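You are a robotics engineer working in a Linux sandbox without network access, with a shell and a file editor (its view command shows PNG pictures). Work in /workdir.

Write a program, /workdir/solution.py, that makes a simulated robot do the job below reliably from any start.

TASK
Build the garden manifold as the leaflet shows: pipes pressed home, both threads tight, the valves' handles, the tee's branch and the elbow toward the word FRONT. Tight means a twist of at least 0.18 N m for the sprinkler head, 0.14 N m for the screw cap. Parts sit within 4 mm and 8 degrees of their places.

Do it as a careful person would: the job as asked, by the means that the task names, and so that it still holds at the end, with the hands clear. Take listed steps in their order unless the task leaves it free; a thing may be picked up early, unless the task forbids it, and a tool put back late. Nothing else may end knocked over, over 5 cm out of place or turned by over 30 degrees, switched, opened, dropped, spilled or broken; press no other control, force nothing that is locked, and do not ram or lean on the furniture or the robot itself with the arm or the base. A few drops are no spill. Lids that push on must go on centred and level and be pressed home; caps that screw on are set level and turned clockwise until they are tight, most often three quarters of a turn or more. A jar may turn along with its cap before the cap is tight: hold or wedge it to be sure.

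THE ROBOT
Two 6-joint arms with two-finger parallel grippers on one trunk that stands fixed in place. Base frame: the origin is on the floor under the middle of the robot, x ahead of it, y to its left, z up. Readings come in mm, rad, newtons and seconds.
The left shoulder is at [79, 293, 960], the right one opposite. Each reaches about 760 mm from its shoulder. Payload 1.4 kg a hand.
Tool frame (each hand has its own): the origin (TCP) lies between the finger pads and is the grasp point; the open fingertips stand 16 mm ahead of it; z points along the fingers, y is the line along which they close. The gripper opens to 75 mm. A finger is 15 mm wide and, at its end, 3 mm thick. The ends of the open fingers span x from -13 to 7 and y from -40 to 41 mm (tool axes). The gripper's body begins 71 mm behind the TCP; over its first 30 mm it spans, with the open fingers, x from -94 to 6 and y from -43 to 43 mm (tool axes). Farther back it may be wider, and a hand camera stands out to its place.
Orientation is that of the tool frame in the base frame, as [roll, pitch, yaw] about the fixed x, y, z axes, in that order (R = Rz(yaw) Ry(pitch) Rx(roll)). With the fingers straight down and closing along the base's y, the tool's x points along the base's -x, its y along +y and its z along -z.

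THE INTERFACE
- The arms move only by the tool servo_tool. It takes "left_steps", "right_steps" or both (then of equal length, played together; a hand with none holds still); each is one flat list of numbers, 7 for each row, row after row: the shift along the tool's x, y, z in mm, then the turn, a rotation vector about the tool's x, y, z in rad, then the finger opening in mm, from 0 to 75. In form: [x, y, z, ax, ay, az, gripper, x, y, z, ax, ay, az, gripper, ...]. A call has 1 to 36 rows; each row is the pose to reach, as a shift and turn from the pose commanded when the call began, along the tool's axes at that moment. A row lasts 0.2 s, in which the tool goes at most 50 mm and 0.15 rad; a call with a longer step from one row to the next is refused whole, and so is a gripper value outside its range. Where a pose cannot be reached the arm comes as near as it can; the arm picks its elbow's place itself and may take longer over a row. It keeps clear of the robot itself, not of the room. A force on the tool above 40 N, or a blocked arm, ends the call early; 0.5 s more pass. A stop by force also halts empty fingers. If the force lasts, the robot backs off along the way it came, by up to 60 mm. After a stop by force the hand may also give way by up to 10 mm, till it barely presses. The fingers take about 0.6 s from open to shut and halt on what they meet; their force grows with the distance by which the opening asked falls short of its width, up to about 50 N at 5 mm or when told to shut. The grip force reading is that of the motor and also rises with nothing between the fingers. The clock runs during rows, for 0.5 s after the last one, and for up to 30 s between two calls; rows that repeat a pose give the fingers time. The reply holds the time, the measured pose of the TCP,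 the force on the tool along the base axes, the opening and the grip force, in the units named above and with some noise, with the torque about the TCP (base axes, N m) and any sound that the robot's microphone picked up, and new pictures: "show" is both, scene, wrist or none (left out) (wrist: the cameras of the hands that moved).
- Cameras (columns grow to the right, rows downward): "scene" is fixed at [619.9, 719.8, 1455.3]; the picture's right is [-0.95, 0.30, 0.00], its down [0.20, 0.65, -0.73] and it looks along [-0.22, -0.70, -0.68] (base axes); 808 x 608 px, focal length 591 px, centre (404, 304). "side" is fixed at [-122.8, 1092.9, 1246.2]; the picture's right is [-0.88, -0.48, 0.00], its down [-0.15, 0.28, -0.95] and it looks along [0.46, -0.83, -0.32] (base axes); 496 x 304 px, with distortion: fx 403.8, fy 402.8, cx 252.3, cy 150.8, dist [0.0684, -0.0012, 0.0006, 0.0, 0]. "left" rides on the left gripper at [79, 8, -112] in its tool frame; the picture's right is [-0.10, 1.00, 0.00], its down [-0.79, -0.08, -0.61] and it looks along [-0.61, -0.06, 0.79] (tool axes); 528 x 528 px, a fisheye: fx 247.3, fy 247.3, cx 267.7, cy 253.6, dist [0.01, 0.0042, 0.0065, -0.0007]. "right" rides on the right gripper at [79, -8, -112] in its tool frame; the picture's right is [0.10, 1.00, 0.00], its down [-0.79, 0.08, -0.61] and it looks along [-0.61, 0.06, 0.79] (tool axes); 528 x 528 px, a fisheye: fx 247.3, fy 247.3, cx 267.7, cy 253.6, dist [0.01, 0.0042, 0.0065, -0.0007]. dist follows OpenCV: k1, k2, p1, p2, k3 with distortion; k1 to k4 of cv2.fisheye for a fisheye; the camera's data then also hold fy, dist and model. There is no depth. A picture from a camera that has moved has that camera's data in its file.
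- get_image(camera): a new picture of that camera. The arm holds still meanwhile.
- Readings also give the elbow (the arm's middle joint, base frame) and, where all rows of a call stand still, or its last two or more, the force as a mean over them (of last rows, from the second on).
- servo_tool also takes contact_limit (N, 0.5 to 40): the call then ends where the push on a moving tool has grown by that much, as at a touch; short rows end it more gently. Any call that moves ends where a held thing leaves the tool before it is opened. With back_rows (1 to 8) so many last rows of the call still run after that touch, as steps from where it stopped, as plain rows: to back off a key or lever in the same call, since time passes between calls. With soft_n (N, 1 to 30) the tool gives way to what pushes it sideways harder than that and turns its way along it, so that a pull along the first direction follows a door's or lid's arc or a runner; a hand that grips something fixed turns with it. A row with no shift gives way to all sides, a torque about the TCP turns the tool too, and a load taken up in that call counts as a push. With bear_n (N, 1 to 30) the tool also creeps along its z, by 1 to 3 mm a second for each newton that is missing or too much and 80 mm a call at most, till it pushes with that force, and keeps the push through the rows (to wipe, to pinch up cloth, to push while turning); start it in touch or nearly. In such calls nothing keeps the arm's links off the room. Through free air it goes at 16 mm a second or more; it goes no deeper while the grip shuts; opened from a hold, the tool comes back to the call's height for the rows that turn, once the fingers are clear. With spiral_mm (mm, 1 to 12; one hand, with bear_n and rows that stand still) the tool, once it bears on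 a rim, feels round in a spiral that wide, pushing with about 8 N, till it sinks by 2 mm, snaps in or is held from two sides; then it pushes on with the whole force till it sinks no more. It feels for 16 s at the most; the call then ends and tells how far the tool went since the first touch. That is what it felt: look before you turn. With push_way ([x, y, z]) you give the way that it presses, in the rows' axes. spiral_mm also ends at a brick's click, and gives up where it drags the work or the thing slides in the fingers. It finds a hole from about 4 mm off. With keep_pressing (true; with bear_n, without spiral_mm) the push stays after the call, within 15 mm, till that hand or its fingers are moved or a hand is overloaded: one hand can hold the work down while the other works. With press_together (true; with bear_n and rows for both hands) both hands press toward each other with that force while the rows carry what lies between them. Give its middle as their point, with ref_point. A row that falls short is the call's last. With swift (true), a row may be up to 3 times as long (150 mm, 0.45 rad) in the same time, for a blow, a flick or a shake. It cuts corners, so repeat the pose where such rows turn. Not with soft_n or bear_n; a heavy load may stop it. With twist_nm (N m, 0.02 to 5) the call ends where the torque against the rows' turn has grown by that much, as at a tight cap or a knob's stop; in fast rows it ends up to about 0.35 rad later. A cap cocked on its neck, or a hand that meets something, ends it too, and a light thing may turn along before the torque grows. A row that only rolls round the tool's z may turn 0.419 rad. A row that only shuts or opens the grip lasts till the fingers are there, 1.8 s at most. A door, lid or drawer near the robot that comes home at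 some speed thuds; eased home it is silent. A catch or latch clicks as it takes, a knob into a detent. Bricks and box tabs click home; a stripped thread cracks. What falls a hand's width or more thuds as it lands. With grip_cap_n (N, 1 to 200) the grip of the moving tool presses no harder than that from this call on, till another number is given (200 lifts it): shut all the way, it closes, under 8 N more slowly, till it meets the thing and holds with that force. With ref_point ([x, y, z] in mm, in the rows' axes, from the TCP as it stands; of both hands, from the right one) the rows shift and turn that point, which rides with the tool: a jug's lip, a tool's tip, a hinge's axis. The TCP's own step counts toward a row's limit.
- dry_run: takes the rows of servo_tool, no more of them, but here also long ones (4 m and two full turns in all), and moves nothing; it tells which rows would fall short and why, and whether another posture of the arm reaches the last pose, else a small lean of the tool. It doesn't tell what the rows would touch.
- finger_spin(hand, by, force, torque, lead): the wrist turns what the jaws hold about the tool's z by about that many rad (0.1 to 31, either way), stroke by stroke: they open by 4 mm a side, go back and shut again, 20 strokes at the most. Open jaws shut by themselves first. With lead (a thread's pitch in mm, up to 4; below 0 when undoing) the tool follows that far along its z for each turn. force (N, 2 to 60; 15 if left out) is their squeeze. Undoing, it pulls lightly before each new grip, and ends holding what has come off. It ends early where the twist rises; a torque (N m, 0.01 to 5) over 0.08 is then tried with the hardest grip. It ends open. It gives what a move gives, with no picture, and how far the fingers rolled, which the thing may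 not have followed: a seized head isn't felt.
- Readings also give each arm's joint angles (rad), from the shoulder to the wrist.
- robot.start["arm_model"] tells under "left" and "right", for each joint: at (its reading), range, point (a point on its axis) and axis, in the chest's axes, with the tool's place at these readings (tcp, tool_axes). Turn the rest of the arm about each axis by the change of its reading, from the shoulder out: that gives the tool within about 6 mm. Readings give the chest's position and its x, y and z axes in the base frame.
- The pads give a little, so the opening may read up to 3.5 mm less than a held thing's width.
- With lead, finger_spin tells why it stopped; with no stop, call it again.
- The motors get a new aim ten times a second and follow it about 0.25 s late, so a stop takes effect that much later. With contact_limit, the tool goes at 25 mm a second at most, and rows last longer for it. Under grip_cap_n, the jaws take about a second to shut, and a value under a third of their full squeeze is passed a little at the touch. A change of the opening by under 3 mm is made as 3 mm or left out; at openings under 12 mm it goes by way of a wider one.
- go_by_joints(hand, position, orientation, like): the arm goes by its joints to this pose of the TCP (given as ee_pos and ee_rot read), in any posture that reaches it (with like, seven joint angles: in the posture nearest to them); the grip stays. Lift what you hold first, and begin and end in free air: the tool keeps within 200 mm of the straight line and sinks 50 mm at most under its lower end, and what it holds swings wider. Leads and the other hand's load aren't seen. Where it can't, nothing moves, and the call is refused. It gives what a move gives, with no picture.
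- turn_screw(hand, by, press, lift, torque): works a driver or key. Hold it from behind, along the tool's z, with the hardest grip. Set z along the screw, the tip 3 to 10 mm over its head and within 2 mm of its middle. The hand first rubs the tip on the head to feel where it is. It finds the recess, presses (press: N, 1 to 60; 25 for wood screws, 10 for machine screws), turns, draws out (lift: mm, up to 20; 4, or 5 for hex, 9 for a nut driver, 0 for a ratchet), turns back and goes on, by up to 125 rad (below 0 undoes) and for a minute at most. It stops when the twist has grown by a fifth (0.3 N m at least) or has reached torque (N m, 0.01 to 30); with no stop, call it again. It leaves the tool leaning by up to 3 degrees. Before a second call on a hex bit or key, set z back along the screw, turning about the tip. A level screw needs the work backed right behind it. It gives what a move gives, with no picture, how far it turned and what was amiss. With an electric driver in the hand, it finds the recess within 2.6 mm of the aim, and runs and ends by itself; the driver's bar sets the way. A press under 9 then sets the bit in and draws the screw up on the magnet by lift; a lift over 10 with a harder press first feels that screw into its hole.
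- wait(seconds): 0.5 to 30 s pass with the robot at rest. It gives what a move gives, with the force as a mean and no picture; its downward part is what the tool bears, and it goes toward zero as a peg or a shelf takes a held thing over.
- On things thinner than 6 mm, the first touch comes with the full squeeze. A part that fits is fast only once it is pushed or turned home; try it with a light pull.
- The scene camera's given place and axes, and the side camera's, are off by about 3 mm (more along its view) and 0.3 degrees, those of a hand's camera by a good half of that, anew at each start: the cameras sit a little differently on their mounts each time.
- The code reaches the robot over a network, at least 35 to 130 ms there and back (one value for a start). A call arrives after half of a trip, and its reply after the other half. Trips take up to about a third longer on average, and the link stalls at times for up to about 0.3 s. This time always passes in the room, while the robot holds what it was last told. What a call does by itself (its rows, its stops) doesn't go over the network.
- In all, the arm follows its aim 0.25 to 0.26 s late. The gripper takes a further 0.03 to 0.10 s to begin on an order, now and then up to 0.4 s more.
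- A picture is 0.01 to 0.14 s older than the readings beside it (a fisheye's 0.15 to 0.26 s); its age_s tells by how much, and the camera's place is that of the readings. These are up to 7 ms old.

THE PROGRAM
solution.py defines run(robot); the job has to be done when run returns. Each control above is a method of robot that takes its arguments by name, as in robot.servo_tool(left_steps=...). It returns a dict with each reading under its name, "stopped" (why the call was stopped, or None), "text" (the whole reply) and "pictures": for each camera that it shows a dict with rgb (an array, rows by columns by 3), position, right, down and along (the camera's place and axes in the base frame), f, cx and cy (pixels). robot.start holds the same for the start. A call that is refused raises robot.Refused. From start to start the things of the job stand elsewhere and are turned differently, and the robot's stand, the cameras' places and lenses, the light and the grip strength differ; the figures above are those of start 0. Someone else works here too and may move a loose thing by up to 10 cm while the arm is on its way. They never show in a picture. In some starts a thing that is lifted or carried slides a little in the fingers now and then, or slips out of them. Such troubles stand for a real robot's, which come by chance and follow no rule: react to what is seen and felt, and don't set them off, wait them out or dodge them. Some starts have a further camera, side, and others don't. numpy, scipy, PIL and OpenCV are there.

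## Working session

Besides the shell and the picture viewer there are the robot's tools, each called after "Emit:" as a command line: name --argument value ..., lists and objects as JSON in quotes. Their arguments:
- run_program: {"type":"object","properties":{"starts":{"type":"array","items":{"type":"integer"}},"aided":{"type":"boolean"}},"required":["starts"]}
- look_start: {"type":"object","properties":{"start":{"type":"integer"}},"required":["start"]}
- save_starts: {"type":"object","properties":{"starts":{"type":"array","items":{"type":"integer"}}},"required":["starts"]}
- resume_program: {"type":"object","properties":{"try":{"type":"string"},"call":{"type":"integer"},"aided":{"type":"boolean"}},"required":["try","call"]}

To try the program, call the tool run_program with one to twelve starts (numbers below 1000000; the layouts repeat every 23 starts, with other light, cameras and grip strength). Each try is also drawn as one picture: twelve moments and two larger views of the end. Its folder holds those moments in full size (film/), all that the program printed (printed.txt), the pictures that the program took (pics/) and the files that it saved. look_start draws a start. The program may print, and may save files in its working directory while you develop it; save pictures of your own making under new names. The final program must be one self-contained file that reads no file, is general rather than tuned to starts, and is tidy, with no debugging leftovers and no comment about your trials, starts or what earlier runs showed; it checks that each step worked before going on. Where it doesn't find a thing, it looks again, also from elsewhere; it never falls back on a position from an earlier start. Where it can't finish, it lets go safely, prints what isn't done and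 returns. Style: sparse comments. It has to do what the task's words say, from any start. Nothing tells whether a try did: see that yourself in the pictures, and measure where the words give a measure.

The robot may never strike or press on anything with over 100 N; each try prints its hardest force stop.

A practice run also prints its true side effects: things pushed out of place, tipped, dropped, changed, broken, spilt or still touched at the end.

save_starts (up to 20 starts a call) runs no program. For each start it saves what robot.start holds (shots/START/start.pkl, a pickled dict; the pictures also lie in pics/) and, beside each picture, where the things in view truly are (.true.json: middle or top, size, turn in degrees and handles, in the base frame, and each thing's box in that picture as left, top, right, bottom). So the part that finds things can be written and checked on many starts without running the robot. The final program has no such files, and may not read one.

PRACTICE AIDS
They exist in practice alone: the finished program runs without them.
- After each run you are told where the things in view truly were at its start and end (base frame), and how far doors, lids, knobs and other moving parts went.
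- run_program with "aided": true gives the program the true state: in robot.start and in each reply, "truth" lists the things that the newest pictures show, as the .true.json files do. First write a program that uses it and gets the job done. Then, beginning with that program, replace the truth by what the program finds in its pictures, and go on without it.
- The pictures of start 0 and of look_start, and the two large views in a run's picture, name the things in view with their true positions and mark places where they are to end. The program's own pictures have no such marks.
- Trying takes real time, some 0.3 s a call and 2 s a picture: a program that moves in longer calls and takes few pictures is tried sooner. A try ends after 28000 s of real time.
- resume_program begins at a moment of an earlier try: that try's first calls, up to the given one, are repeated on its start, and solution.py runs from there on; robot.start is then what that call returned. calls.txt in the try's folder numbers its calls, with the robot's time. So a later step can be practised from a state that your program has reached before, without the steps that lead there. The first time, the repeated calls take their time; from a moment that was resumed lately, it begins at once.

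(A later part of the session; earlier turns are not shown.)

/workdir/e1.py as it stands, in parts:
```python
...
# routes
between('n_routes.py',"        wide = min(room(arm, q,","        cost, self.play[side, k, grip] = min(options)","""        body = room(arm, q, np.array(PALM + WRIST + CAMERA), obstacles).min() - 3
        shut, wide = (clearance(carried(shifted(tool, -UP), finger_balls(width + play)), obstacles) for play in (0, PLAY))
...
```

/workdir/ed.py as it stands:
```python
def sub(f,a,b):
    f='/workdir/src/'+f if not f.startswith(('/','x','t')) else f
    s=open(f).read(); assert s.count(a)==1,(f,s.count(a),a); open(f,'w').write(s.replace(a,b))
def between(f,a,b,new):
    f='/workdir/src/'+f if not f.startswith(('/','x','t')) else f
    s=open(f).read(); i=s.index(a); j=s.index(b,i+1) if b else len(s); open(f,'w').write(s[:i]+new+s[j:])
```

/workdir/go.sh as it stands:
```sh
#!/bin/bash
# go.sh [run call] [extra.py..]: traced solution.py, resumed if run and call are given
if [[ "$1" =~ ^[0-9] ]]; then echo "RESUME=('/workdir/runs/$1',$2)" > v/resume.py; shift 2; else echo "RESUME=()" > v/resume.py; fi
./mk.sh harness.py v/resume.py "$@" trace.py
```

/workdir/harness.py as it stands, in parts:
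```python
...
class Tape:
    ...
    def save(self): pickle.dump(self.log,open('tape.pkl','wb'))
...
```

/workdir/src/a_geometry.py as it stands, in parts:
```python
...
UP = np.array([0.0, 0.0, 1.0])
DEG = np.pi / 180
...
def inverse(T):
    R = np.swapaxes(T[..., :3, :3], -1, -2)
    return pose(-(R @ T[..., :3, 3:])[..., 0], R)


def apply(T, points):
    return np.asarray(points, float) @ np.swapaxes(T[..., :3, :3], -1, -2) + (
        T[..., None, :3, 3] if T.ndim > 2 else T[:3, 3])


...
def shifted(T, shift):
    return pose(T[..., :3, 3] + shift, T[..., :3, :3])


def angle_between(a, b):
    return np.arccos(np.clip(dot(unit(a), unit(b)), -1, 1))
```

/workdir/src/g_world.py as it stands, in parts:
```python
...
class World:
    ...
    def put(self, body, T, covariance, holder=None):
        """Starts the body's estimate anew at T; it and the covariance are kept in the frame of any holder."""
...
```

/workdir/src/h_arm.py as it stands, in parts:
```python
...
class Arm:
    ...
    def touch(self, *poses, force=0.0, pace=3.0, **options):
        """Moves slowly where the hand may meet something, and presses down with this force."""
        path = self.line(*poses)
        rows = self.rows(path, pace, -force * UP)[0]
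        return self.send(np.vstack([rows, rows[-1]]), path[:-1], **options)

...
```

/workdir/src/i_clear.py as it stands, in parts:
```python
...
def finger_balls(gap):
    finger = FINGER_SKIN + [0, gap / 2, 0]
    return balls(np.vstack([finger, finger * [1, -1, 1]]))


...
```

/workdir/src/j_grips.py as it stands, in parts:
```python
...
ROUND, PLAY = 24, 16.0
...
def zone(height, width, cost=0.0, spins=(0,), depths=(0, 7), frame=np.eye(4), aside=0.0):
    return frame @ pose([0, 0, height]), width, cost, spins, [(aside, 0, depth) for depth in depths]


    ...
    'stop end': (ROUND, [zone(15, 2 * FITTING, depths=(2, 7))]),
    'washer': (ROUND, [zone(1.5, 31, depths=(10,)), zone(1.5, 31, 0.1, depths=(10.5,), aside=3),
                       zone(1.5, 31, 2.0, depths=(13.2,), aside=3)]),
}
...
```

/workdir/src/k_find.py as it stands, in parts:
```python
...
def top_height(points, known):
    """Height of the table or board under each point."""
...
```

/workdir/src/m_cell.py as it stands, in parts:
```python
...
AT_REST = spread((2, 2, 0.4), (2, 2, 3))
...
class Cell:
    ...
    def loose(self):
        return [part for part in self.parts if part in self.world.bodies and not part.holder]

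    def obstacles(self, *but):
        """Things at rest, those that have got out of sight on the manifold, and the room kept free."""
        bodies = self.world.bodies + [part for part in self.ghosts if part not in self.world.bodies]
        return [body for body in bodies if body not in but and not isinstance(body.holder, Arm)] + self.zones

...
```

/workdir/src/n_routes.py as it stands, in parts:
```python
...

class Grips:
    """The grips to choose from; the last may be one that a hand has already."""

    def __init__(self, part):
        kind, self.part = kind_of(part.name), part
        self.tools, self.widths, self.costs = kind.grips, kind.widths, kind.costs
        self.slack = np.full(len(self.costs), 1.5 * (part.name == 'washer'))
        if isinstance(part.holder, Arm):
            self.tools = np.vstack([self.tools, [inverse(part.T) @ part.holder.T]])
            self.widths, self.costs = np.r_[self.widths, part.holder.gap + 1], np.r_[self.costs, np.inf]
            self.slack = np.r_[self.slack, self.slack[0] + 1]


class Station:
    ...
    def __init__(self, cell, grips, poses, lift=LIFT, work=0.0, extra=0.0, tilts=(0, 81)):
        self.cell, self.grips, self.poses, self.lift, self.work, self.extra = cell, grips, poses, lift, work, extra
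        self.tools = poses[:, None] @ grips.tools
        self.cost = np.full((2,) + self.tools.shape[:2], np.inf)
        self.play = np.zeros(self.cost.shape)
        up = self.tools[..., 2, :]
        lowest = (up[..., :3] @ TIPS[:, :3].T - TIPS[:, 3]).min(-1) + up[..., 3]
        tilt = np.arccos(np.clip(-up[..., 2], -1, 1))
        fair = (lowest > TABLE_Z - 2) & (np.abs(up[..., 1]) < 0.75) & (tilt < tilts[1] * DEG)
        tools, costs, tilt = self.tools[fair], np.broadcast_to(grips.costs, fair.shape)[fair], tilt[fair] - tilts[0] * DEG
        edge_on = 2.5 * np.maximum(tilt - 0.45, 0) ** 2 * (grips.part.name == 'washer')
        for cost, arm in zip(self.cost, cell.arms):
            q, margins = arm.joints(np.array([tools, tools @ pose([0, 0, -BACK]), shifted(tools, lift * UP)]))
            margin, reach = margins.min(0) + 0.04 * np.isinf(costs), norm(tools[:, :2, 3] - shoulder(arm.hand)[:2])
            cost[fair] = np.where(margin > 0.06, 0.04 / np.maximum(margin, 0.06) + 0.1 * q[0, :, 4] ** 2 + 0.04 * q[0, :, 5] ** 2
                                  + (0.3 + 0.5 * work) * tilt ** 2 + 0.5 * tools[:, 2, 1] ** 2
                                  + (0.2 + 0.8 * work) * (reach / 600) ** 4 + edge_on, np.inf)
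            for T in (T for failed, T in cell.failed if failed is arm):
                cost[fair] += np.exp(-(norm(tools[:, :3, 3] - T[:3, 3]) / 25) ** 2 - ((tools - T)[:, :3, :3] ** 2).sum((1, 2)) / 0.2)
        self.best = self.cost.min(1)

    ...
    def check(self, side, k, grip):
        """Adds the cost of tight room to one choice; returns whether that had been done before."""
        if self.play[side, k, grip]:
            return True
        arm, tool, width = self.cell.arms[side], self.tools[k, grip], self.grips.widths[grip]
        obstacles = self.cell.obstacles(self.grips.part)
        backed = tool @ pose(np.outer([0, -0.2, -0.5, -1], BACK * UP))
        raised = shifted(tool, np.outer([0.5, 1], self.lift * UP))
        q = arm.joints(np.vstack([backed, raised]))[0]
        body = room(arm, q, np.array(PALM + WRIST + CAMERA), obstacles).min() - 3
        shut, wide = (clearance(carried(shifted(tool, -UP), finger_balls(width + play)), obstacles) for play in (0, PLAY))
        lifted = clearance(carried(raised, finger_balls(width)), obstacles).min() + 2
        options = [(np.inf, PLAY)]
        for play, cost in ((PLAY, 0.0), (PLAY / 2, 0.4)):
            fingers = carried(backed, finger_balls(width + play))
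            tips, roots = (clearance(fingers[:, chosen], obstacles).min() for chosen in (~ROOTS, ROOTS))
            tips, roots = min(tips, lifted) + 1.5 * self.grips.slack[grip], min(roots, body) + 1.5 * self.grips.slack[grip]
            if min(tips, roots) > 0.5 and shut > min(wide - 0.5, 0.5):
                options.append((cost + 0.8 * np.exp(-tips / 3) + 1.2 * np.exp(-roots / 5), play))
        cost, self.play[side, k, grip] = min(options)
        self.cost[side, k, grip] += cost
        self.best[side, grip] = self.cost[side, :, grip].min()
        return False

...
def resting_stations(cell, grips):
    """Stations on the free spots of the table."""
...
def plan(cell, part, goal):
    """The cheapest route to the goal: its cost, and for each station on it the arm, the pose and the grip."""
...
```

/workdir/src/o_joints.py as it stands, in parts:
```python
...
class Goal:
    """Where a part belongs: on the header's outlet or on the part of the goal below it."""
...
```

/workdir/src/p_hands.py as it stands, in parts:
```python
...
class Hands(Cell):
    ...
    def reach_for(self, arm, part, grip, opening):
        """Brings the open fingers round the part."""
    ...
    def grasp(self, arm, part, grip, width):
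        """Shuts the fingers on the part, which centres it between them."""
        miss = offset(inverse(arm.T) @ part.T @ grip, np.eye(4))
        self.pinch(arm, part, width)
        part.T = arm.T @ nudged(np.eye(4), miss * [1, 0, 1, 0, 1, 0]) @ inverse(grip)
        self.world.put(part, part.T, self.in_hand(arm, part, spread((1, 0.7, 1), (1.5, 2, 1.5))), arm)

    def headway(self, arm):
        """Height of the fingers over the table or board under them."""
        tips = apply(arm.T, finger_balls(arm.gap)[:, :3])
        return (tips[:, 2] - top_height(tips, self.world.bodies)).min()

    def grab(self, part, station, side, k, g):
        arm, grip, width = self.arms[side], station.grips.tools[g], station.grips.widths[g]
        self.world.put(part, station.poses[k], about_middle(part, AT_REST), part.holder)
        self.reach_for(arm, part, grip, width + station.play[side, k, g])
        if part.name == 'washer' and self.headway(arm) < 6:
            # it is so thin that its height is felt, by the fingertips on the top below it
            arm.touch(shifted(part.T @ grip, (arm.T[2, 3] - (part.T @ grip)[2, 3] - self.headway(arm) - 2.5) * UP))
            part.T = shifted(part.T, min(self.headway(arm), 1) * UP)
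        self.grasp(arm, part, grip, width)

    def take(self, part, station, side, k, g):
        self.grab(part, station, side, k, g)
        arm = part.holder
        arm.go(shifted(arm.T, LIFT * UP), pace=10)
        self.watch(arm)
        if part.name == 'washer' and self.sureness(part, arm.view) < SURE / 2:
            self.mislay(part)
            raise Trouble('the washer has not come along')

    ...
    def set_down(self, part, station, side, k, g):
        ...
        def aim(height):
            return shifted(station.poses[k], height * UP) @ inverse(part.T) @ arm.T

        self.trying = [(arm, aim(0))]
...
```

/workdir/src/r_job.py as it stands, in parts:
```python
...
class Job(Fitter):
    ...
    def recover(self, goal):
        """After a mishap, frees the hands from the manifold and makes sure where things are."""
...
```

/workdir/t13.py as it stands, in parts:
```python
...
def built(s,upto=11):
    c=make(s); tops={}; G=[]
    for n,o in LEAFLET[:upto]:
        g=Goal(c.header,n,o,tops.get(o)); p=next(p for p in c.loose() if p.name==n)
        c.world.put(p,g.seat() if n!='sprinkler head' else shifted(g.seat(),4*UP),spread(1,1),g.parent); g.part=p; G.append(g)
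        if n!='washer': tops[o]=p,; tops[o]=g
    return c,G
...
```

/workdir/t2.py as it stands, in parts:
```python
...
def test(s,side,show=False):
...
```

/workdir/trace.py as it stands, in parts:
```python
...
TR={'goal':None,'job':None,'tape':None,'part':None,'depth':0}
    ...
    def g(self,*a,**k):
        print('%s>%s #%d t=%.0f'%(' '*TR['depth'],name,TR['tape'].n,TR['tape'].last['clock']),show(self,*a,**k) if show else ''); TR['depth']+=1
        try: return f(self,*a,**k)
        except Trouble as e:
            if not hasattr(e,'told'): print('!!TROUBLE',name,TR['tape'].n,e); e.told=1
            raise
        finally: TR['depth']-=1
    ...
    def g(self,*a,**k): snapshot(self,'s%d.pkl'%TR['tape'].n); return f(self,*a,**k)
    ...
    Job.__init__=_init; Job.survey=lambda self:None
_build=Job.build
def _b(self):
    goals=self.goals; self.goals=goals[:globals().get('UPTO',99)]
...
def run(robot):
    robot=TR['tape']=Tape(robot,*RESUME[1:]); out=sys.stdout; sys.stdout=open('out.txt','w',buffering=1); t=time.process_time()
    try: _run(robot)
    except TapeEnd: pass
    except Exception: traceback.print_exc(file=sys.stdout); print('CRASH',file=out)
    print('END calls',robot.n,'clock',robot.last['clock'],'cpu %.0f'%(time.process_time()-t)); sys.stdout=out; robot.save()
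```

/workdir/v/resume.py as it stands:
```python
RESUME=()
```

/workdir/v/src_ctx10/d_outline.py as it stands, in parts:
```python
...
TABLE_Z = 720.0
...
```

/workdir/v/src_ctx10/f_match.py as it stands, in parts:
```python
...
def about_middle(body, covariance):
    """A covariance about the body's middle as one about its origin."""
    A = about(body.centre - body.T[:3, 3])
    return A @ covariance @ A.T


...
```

```bash
cd /workdir && cat src/k_find.py | sed -n 1,277p
```

```text
# ---------------------------------------------------------------- finding things

BACKDROP = (WOOD, PLANK, UNKNOWN)
WAYS = 16


class Clues:
    """A picture's edges at half size, by their direction and by the material within; known things are left blank."""

    def __init__(self, view, known):
        self.view, self.made = view, {}
        image = cv2.GaussianBlur(np.log(view.rgb + 25), (0, 0), 0.8)
        gx, gy = cv2.Sobel(image, cv2.CV_32F, 1, 0) / 8, cv2.Sobel(image, cv2.CV_32F, 0, 1) / 8
        xx, xy, yy = dot(gx, gx), dot(gx, gy), dot(gy, gy)
        self.angles = np.arange(WAYS) * 2 * np.pi / WAYS
        self.energy = xx + yy + 1e-9
        self.edges = [np.float32(np.maximum(np.cos(2 * a) * (xx - yy) + np.sin(2 * a) * 2 * xy, 0) / self.energy) ** 2
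                      for a in self.angles[:WAYS // 2]]
        grid = np.stack(np.meshgrid(*(np.arange(0, n, 2.0) for n in view.size)), -1)
        material = cast(known + view.hands, view.eye, view.rays(grid.reshape(-1, 2)))[2].reshape(grid.shape[:2])
        self.clear = view.inside(grid) & np.isin(material, BACKDROP)
        self.colours = view.palette.index(view.rgb)

    def suits(self, material):
        return self.view.palette.table[:, material][self.colours]

    def patches(self, materials):
        """Where the colours suit one of the materials and an edge is near."""
        suits = cv2.blur(np.max([self.suits(m) for m in materials], 0) ** 0.5, (5, 5))
        return (suits * cv2.dilate(self.energy / (self.energy + 0.04 ** 2), np.ones((21, 21))))[::2, ::2]

    def maps(self, material):
        if material not in self.made:
            suits = self.suits(material)
            within, beyond, maps = 0.08 + 0.92 * suits ** 0.4, 0.3 + 0.7 * (1 - 0.8 * suits) ** 0.5, []
            sharp = self.energy / (self.energy + (0.02 if material == WHITE else 0.04) ** 2)
            for k, angle in enumerate(self.angles):
                step = np.round(2.3 * np.array([np.sin(angle), np.cos(angle)])).astype(int)
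                edges = (sharp * self.edges[k % len(self.edges)]
                         * np.roll(within, step, (0, 1)) * np.roll(beyond, -step, (0, 1)))
                maps.append(cv2.blur(cv2.dilate(edges, np.ones((5, 5))), (5, 5))[::2, ::2])
            self.made[material] = (np.array(maps, np.float32) - 0.3) * self.clear
        return self.made[material]


class Templates:
    """A thing's outline from all sides, as points, normals, materials and length."""
    COUNT, POINTS = 240, 56

    def __init__(self, name):
        self.shape, self.made = SHAPES[name], {}
        self.materials = sorted(set(self.shape.material) - {HOLE, UNKNOWN})
        k = np.arange(self.COUNT) + 0.5
        self.sides = turn(2, 2.39996 * k) @ turn(1, np.arccos(1 - 2 * k / self.COUNT))
        self.view = View(dict(right=(1, 0, 0), down=(0, -1, 0), along=-UP, position=220 * UP, f=300, cx=150, cy=150,
                              rgb=np.zeros((300, 300, 3))))

    def make(self, side):
        if side not in self.made:
            body = Body('', self.shape, inverse(self.sides[side]) @ pose(-self.shape.centre))
            outline = Outline(self.view, [body], [body], 2.0)
            outline.keep(outline.inner < HOLE)
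            run = np.cumsum(outline.length)
            k = np.searchsorted(run, (np.arange(self.POINTS) + 0.5) / self.POINTS * run[-1])
            self.made[side] = np.c_[outline.local[k], outline.normals[k] @ [[1, 0, 0], [0, -1, 0]] @ body.T[:3, :3],
                                    np.searchsorted(self.materials, outline.inner[k]), np.full(len(k), run[-1])]
        return self.made[side]

    def scores(self, clues, poses, shifts):
        """How well each pose, moved by each of its shifts, matches the picture's edges."""
        view, maps = clues.view, np.stack([clues.maps(m) for m in self.materials])
        eyes = apply(inverse(poses), view.eye[None])[:, 0] - self.shape.centre
        rows = np.array([self.make(side) for side in (eyes @ self.sides[:, :3, 2].T).argmax(1)])
        points = apply(poses, rows[..., :3])
        pixels = view.project(points)
        slopes = np.stack([view.project(points + axis) - pixels for axis in np.eye(3)], -1)
        normals = (slopes @ (rows[..., 3:6] @ np.swapaxes(poses[:, :3, :3], 1, 2))[..., None])[..., 0]
        way = np.round(np.arctan2(normals[..., 1], normals[..., 0]) * WAYS / (2 * np.pi)).astype(int) % WAYS
        index = (rows[..., 6].astype(int) * WAYS + way)[..., None].astype(np.int32)
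        for axis, size in ((1, maps.shape[2]), (0, maps.shape[3])):
            place = np.float32(slopes[:, :, axis] / 2) @ np.float32(np.swapaxes(shifts, 1, 2))
            index = index * size + np.clip(place + np.float32(pixels[..., axis, None] / 2 + 0.5), 0, size - 1).astype(np.int32)
        return maps.ravel()[index].mean(1) * np.sqrt(rows[:, :1, 7])


templates_of = lru_cache(None)(Templates)


def top_height(points, known):
    """Height of the table or board under each point."""
    height = np.full(points.shape[:-1], TABLE_Z)
    for body in known:
        for (x0, x1), (y0, y1), (_, z) in SLABS.get(body.name, ()):
            x, y = np.moveaxis((points[..., :2] - body.T[:2, 3]) @ body.T[:2, :2], -1, 0)
            height[(x > x0) & (x < x1) & (y > y0) & (y < y1)] = TABLE_Z + z
    return height


def settled(body, known):
    """The body's pose with the small error in its height over what it rests on taken out."""
    points = apply(body.T, body.shape.skin(3))
    lift = (top_height(points, known) - points[:, 2]).max()
    return shifted(body.T, lift * (abs(lift) < 3.5) * UP)


STEP, TILE = 3.0, 42.0


def guesses(name, clues, known, area, count):
    """The best matching poses of a part that rests within the area (two corners), found tile by tile."""
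    templates, shape, poses = templates_of(name), SHAPES[name], []
    for T in resting(name, sum(RESTS[name], [])):
        order = HOLDS[name][0] if abs(T[2, 2]) > 0.99 else 1
        turns = 1 if order == ROUND else int(np.pi / order * norm(apply(T, shape.points)[:, :2]).max() / STEP) + 1
        poses += list(turn(2, np.arange(turns) * 2 * np.pi / order / turns) @ T)
    poses = np.array(poses)
    points, middles = apply(poses, shape.points), apply(poses, shape.centre[None])[:, 0, 2]
    levels = 8 * np.unique(np.round(middles / 8 + 0.5))[:, None, None] * UP
    feet = np.take_along_axis(points, np.argsort(points[..., 2] + np.arange(points.shape[1]) % 4 * 6, 1)[:, :24, None], 1)
    tile = np.stack(np.meshgrid(*[np.arange(-TILE / 2, TILE / 2, STEP)] * 2, 0), -1).reshape(-1, 3)
    span = int((TILE + 2 * shape.radius) / 3) + 3
    around = 1.5 * np.stack(np.meshgrid(*[np.arange(-span, span + 1)] * 2, 0, indexing='ij'), -1).reshape(-1, 3)
    under = np.int32(np.round((tile[:, None] + feet[:, None])[..., :2] / 1.5) + span) @ np.int32([2 * span + 1, 1])
    patches, found = [c.patches(templates.materials) for c in clues], []
    for x, y in product(*(np.arange(low + TILE / 2, high + TILE / 2, TILE) for low, high in zip(*area))):
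        middle, seen, votes = np.array([x, y, TABLE_Z]), [], 0
        for c, patch in zip(clues, patches):
            pixels = c.view.project(middle + tile + levels) / 2
            clear = sample(np.float32(c.clear), pixels)
            if clear.max() > 0.5 and norm(c.view.eye - middle) < 380:
                seen.append(c)
                votes = votes + clear * (sample(patch, pixels) - 0.25)
        if np.max(votes) > 0:
            lift = (top_height(middle + around, known)[under] - feet[:, None, :, 2]).max(-1) - TABLE_Z
            shifts = tile + lift[..., None] * UP
            scores = sum(templates.scores(c, shifted(poses, middle), shifts) for c in seen) / np.sqrt(len(seen))
            found += [(scores[k].max(), shifted(poses[k], middle + shifts[k, scores[k].argmax()]))
                      for k in np.argsort(-scores.max(1))[:40]]
    chosen = []
    for _, T in sorted(found, key=lambda f: -f[0]):
        near = [U for U in chosen if norm(apply(T, shape.centre) - apply(U, shape.centre)) < 5 * STEP]
        if len(near) < 4 and all(likeness(name, T, U) < np.cos(25 * DEG) for U in near):
            chosen.append(T)
        if len(chosen) == count:
            break
    return chosen


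def likeness(name, T, U):
    """Cosine of the angle by which two poses of a thing look different."""
    axis = T[:3, 2] @ U[:3, 2]
    if HOLDS[name][0] == 1:
        return min(axis, T[:3, 1] @ U[:3, 1])
    return abs(axis) if name in REVERSIBLE else axis


def refine(body, views, known, covariance):
    """Fits the body's pose to the edges in the pictures; covariance is that of its first guess, about its middle."""
    frame = pose(body.centre) @ pose(rotation=body.T[:3, :3])
    local, step, A = inverse(frame) @ body.T, np.zeros(6), about(body.centre)
    for sigma in (3.0, 1.8, 1.1):
        outlines = [(view, Outline(view, [body], [body] + known + view.hands)) for view in views]
        matches = [Matches(view, outline, np.ceil(2 * sigma)) for view, outline in outlines if len(outline.owner)]
        for _ in range(3):
            H = np.linalg.inv(covariance)
            g = -H @ step
            for match in matches:
                pixels, rows = twist_rows(match.view, match.outline)
                way, trust = match.residuals(pixels, sigma)
                J, weights = rows @ A, trust * match.outline.length / 3 / sigma ** 2
                H, g = H + J.T @ (J * weights[:, None]), g + J.T @ (weights * way)
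            step = step + np.linalg.solve(H, g)
            body.T = nudged(frame, step) @ local


def evidence(body, views, known):
    """How much the pictures speak for the body, by its outline and its colours, and that outline's length."""
    total = seen = 0.0
    for view in views:
        among = [body] + known + view.hands
        outline = Outline(view, [body], among)
        if not len(outline.owner):
            continue
        support, length = Matches(view, outline, 2).support(body)
        total, seen = total + (support - 0.2) * length, seen + length
        grid = np.stack(np.meshgrid(*map(np.arange, outline.pixels.min(0), outline.pixels.max(0), [2, 2])), -1)
        grid = grid[view.inside(grid)]
        _, owner, material = cast(among, view.eye, view.rays(grid))
        suits = view.palette.suits(sample(view.rgb, grid), material) ** 0.3
        for m in set(material[owner == 0]) - {HOLE, UNKNOWN}:
            own = suits[(owner == 0) & (material == m)]
            total += 6 * np.sqrt(len(own)) * (min(own.mean(), 0.75) - 0.62)
    return total, seen


def sureness(body, views, known):
    total, length = evidence(body, views, [other for other in known if other is not body])
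    return total / (length + 40)


def missing(body, views, known):
    """Whether the pictures plainly show that the body is not there."""
    total, length = evidence(body, views, [other for other in known if other is not body])
    return total < 0.05 * length - 8


def overlap(body, other):
    """Share of the body that lies within the other; pegs, on which parts stand, don't count."""
    if norm(body.centre - other.centre) > body.shape.radius + other.shape.radius or other.name.endswith('board'):
        return 0.0
    return np.mean(other.shape.distances(apply(inverse(other.T) @ body.T, body.shape.core)).min(1) < 0)


# how far a thing may be from where it was guessed, and the handicap of a fit with that freedom
FREEDOMS = (spread((3, 3, 0.7), (1.5, 1.5, 10)), 0.0), (spread(3, 10), 0.04)


def find(names, views, known, area):
    """Looks for things of these names (one for each entry); returns those found, the surest first."""
    known, wanted, found, candidates = list(known), list(names), [], []

    def judged(body, near, handicap):
        total, length = evidence(body, near, known)
        body.sureness = total / (length + 40)
        return total - handicap * length, body, near, handicap, len(found)

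    clues = [Clues(view, known) for view in views]
    for name in dict.fromkeys(names):
        for T, (covariance, handicap) in product(guesses(name, clues, known, area, 8 + 4 * names.count(name)), FREEDOMS):
            body = Body(name, SHAPES[name], T)
            near = [view for view in views if view.may_show(body)]
            refine(body, near, known, covariance)
            candidates.append(judged(body, near, handicap))
    while candidates and wanted:
        candidates.sort(key=lambda c: c[0])
        _, body, near, handicap, among = candidates.pop()
        if body.name not in wanted or any(overlap(body, other) > 0.1 for other in known):
            continue
        if among < len(found):
            candidates.append(judged(body, near, handicap))
        else:
            found.append(body)
            known.append(body)
            wanted.remove(body.name)
    return found


def find_slab(name, view, area, height, tilt):
    """Finds a board or the header by its colour against the table; it may seem off by this height and tilt."""
    (_, x), (_, y), (_, z) = SLABS[name][0]
    grid = np.stack(np.meshgrid(np.arange(-x - 21, x + 24, 6), np.arange(-y - 21, y + 24, 6), z / 2), -1).reshape(-1, 3)
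    beyond = (np.abs(grid[:, :2]) - [x, y]).max(1)
    random = np.random.default_rng(0)
    chosen = random.permutation(np.flatnonzero(beyond > -24))[:500]
    grid, signs = grid[chosen], -np.sign(beyond[chosen])
    own = view.palette.suits(view.rgb, PLANK if name == 'header' else WOOD)
    mask = cv2.GaussianBlur(own ** 0.3 - view.palette.suits(view.rgb, TABLE) ** 0.3, (0, 0), 1.5)
    steps, results = np.array([15, 15, height, tilt * DEG, tilt * DEG, 10 * DEG]), []
    for yaw in (-150, -90, -30):
        tries = np.c_[random.uniform(*area, (2000, 2)), np.zeros((2000, 3)), random.normal(yaw, 25, 2000) * DEG]
        for k in range(18):
            poses = pose(tries[:, :3] + TABLE_Z * UP) @ turn(0, tries[:, 3]) @ turn(1, tries[:, 4]) @ turn(2, tries[:, 5])
            pixels = view.project(apply(poses, grid))
            scores = (sample(mask, pixels) * view.inside(pixels)) @ signs / len(signs)
            scores -= 0.002 * norm(tries[:, 2:5] / steps[2:5]) ** 2
            best = np.argsort(-scores)[:20]
            tries = np.repeat(tries[best], 15, 0) + random.normal(size=(300, 6)) * steps * 0.86 ** k
        results.append((scores[best[0]], poses[best[0]]))
    score, T = max(results, key=lambda result: result[0])
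    T = T @ turn(2, np.pi * (T[0, 1] < 0))
    bodies = [Body(name, SHAPES[name], T @ turn(2, angle)) for angle in (0, np.pi)[:1 + (name == 'header')]]
    for body in bodies:
        refine(body, [view], [], spread((5, 5, min(height, 5)), (min(tilt, 1.5), min(tilt, 1.5), 2)))
        body.sureness = score
    return max(bodies, key=lambda body: evidence(body, [view], [])[0])
```

```bash
cd /workdir && cat src/a_geometry.py ed.py; grep -n "def top_height" -A10 src/*.py | head -20
```

```text
import re
from contextlib import suppress
from copy import copy
from functools import lru_cache
from itertools import product

import cv2
import numpy as np
from scipy.linalg import block_diag
from scipy.sparse.csgraph import dijkstra
from scipy.spatial import ConvexHull
from scipy.spatial.transform import Rotation

UP = np.array([0.0, 0.0, 1.0])
DEG = np.pi / 180


class Trouble(Exception):
    """A step has not worked."""


class NoWay(Trouble):
    """An arm cannot get to a pose."""


# ---------------------------------------------------------------- rigid poses (4 x 4, mm)

def unit(v):
    v = np.asarray(v, float)
    return v / np.maximum(np.linalg.norm(v, axis=-1, keepdims=True), 1e-12)


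def norm(v):
    return np.linalg.norm(v, axis=-1)


def dot(a, b):
    return np.einsum('...i,...i->...', a, b)


def wrap(angle):
    return (angle + np.pi) % (2 * np.pi) - np.pi


def pose(shift=(0, 0, 0), rotation=np.eye(3)):
    shift, rotation = np.asarray(shift, float), np.asarray(rotation, float)
    T = np.zeros(np.broadcast_shapes(shift.shape[:-1], rotation.shape[:-2]) + (4, 4))
    T[..., :3, :3], T[..., :3, 3], T[..., 3, 3] = rotation, shift, 1
    return T


def turn(axis, angle):
    """Pose turned about axis 0, 1 or 2; angle may be an array."""
    angle = np.asarray(angle, float)
    T = np.zeros(angle.shape + (4, 4)) + np.eye(4)
    i, j = (axis + 1) % 3, (axis + 2) % 3
    T[..., i, i] = T[..., j, j] = np.cos(angle)
    T[..., j, i], T[..., i, j] = np.sin(angle), -np.sin(angle)
    return T


def inverse(T):
    R = np.swapaxes(T[..., :3, :3], -1, -2)
    return pose(-(R @ T[..., :3, 3:])[..., 0], R)


def apply(T, points):
    return np.asarray(points, float) @ np.swapaxes(T[..., :3, :3], -1, -2) + (
        T[..., None, :3, 3] if T.ndim > 2 else T[:3, 3])


def nudged(T, step):
    """T shifted by step[:3] and turned about its own origin by step[3:], in base axes."""
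    return pose(T[..., :3, 3] + step[:3], Rotation.from_rotvec(step[3:]).as_matrix() @ T[..., :3, :3])


def offset(T, start):
    """The step that nudges start into T."""
    return np.r_[T[:3, 3] - start[:3, 3], Rotation.from_matrix(T[:3, :3] @ start[:3, :3].T).as_rotvec()]


def shifted(T, shift):
    return pose(T[..., :3, 3] + shift, T[..., :3, :3])


def angle_between(a, b):
    return np.arccos(np.clip(dot(unit(a), unit(b)), -1, 1))
def sub(f,a,b):
    f='/workdir/src/'+f if not f.startswith(('/','x','t')) else f
    s=open(f).read(); assert s.count(a)==1,(f,s.count(a),a); open(f,'w').write(s.replace(a,b))
def between(f,a,b,new):
    f='/workdir/src/'+f if not f.startswith(('/','x','t')) else f
    s=open(f).read(); i=s.index(a); j=s.index(b,i+1) if b else len(s); open(f,'w').write(s[:i]+new+s[j:])
src/k_find.py:91:def top_height(points, known):
src/k_find.py-92-    """Height of the table or board under each point."""
src/k_find.py-93-    height = np.full(points.shape[:-1], TABLE_Z)
src/k_find.py-94-    for body in known:
src/k_find.py-95-        for (x0, x1), (y0, y1), (_, z) in SLABS.get(body.name, ()):
src/k_find.py-96-            x, y = np.moveaxis((points[..., :2] - body.T[:2, 3]) @ body.T[:2, :2], -1, 0)
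src/k_find.py-97-            height[(x > x0) & (x < x1) & (y > y0) & (y < y1)] = TABLE_Z + z
src/k_find.py-98-    return height
src/k_find.py-99-
src/k_find.py-100-
src/k_find.py-101-def settled(body, known):
```

```bash
cd /workdir && cp -r src v/src_ctx11 && python - <<'E'
from ed import *
sub('j_grips.py',"""    'washer': (ROUND, [zone(1.5, 31, depths=(10,)), zone(1.5, 31, 0.1, depths=(10.5,), aside=3),
                       zone(1.5, 31, 2.0, depths=(13.2,), aside=3)]),""","""    'washer': (ROUND, [zone(1.5, 31, depths=(10,)), zone(1.5, 31, 0.1, depths=(10.5,), aside=3)]),""")
sub('n_routes.py',"""class Grips:
""",'''def headway(T, gap, bodies):
    """Height of the fingers over the table or board under them."""
    tips = apply(T, finger_balls(gap)[:, :3])
    return (tips[:, 2] - top_height(tips, bodies)).min()


class Grips:
''')
sub('n_routes.py',"""        self.play = np.zeros(self.cost.shape)
""","""        self.play, self.rise = np.zeros(self.cost.shape), np.zeros(self.cost.shape[1:])
""")
sub('n_routes.py',"""        fair = (lowest > TABLE_Z - 2) & (np.abs(up[..., 1]) < 0.75) & (tilt < tilts[1] * DEG)
""","""        # a steep hand may hold the washer with the very ends of its fingers, which then rest on the table
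        self.rise[(tilt < 0.6) & (grips.part.name == 'washer')] = 6
        fair = (lowest + self.rise > TABLE_Z - 2) & (np.abs(up[..., 1]) < 0.75) & (tilt < tilts[1] * DEG)
""")
sub('n_routes.py',"""        obstacles = self.cell.obstacles(self.grips.part)
        backed =""","""        obstacles = self.cell.obstacles(self.grips.part)
        rise = self.rise[k, grip] = self.rise[k, grip] and np.clip(-headway(tool, width + PLAY, obstacles), 0, 6)
        tool = shifted(tool, rise * UP)
        backed =""")
sub('n_routes.py',"""        self.cost[side, k, grip] += cost
""","""        self.cost[side, k, grip] += cost + rise * (0.1 + angle_between(tool[:3, 2], -UP) ** 2)
""")
between('p_hands.py',"    def headway(self, arm):","    def take(self",'''    def grab(self, part, station, side, k, g):
        arm, width, rise = self.arms[side], station.grips.widths[g], station.rise[k, g]
        grip = inverse(station.poses[k]) @ shifted(station.tools[k, g], (rise + 2 * (rise > 0)) * UP)
        self.world.put(part, station.poses[k], about_middle(part, AT_REST), part.holder)
        self.reach_for(arm, part, grip, width + station.play[side, k, g])
        gap = headway(arm.T, arm.gap, self.world.bodies)
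        if part.name == 'washer' and gap < 6:
            # it is so thin that its height is felt, by the fingertips on the top below it
            arm.touch(shifted(part.T @ grip, (arm.T[2, 3] - (part.T @ grip)[2, 3] - gap - 2.5) * UP))
            part.T = shifted(part.T, min(headway(arm.T, arm.gap, self.world.bodies), 1) * UP)
        self.grasp(arm, part, grip, width)

''')
sub('p_hands.py',"""            return shifted(station.poses[k], height * UP) @ inverse(part.T) @ arm.T
""","""            return shifted(station.poses[k], (height + station.rise[k, g]) * UP) @ inverse(part.T) @ arm.T
""")
E
./mk.sh; export OMP_NUM_THREADS=1 OPENBLAS_NUM_THREADS=1; head -12 t2.py; (python t24.py 46,47,48,49,50,51,52,53,54,55,56 > o1.txt 2>&1) & (python t24.py 57,58,59,60,61,62,63,64,65,66,67,68 > o2.txt 2>&1); wait; cat o1.txt o2.txt
```

```text
from dv2 import *
L=survey_logs(); R=pickle.load(open('reg.pkl','rb'))
FIT=['blue valve','red valve','tee','elbow','adaptor','hose tail','sprinkler head','screw cap','stop end','washer']; PIP=['long pipe']*2+['short pipe']*2+['stub pipe']*3
def views(s,idx):
    V=[]; pal=None
    for i in idx:
        l=L[s][i]; v=View(l['pic']); v.T=R[s,i][0]; v.hands=[Body('hand',gripper(75,True),R[s,i][1])]; v.palette=pal=pal or Palette(table_white(v)); V.append(v)
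    return V
def test(s,side,show=False):
    B=truth_bodies([l['truth'] for l in L[s]]); known=[b for b in B if b.name in SLABS]
    bd=[b for b in known if b.name==('fittings board' if side else 'pipe board')][0]
    V=views(s,[side,2+side,4+side,6+side]); c=bd.T[:2,3]; t=time.time()
46 0 2.7 L45 L45@505 0s [564. 218. 897.]
47 1 2.0 L37 L37@455 0s [515. 233. 897.]
48 2 1.8 R30 R30@552 0s [470.  75. 897.]
49 3 3.6 L52 L52@473 17s [525. 181. 897.]
50 4 2.6 L45 L45@476 0s [536. 223. 897.]
51 5 0.9 R7 R7@416 1s [ 468. -213.  897.]
52 6 1.7 R30 R30@545 0s [406. 126. 897.]
53 7 1.2 L22 L22@379 0s [441. 291. 897.]
54 8 1.5 L30 L30@461 0s [524. 284. 897.]
55 9 3.1 R45 R45@617 4s [508. 133. 897.]
56 10 3.2 R45 R45@624 4s [520. 130. 897.]
57 11 5.6 R7 R7 L22 L22@521 25s [567. 175. 897.]
58 12 2.4 R37 R37@586 0s [471. 125. 897.]
59 13 1.5 L30 L30@468 0s [530. 272. 897.]
60 14 3.2 R45 R45@624 4s [520. 130. 897.]
62 16 5.6 R0 R0 L22 L22@522 26s [570. 180. 897.]
63 17 1.7 R30 R30@544 0s [400. 128. 897.]
64 18 5.1 R0 R0 L14 L14@493 28s [540. 186. 897.]
65 19 1.6 R30 R30@531 0s [433.  82. 897.]
66 20 3.5 L52 L52@441 27s [491. 180. 897.]
67 21 1.9 R30 R30@562 0s [431. 126. 897.]
68 22 3.4 R45 R45@633 22s [488. 174. 897.]
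```

```bash
cd /workdir && export OMP_NUM_THREADS=1 OPENBLAS_NUM_THREADS=1; cat > t43.py <<'E'
from t13 import *
import resource
def rss(): return resource.getrusage(0).ru_maxrss/1e3
print('base',rss())
c,G=built(57,9); print('built',rss()); p=next(p for p in c.loose() if p.name=='washer'); g=Goal(c.header,'washer',0,G[5]); t=time.time()
cost,route=plan(c,p,g); print(rss())
p=next(p for p in c.loose() if p.name=='elbow'); r=resting_stations(c,Grips(p)); print(len(r),rss())
del r
p=next(p for p in c.loose() if p.name=='stub pipe'); r=resting_stations(c,Grips(p)); print(len(r),rss())
del r
p=c.parts[2]; r=resting_stations(c,Grips(p)); print(p.name,len(r),rss())
del r
test(57,1); print(rss())
E
python t43.py 2>&1 | cut -c1-200; free -m; cat /sys/fs/cgroup/memory.max 2>/dev/null
```

```text
base 328.196
built 336.244
346.436
191 346.952
71 425.456
blue valve 278 425.456
Traceback (most recent call last):
  File "/workdir/t43.py", line 13, in <module>
    test(57,1); print(rss())
    ~~~~^^^^^^
  File "/workdir/t2.py", line 14, in test
    for b,e in F:
        ^^^
TypeError: cannot unpack non-iterable Body object
               total        used        free      shared  buff/cache   available
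Mem:            3984         349        3308          13         562        3634
Swap:              0           0           0
```

```bash
cd /workdir && python - <<'E'
from ed import *
sub('trace.py',"""_build=Job.build
""","""_inst=Job.install
def _i(self,goal):
    if TR['tape'].last['clock']>globals().get('CLOCK',3900): raise TapeEnd
    try: _inst(self,goal)
    except Trouble as e:
        if not globals().get('SKIP'): raise
        print('!!SKIPPED',goal.name,goal.outlet,e); TR.setdefault('skipped',[]).append(goal.name)
        self.goals=[g for g in self.goals if g.outlet!=goal.outlet or g.done]
        with suppress(Trouble): self.recover(goal)
Job.install=_i
_build=Job.build
""")
sub('trace.py',"""'cpu %.0f'%(time.process_time()-t)); sys.stdout=out; robot.save()""","""'cpu %.0f'%(time.process_time()-t),'rss',__import__('resource').getrusage(0).ru_maxrss//1000); sys.stdout=out; robot.save(); print('troubles',[(g.name,g.troubles) for g in TR['job'].goals if g.troubles] if TR['job'] else None,'skipped',TR.get('skipped'),'open',[g.name for g in TR['job'].goals if not g.done] if TR['job'] else None)""")
E
echo "SKIP=True" > v/skip.py; ./go.sh v/skip.py
```

```text
(no output)
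```

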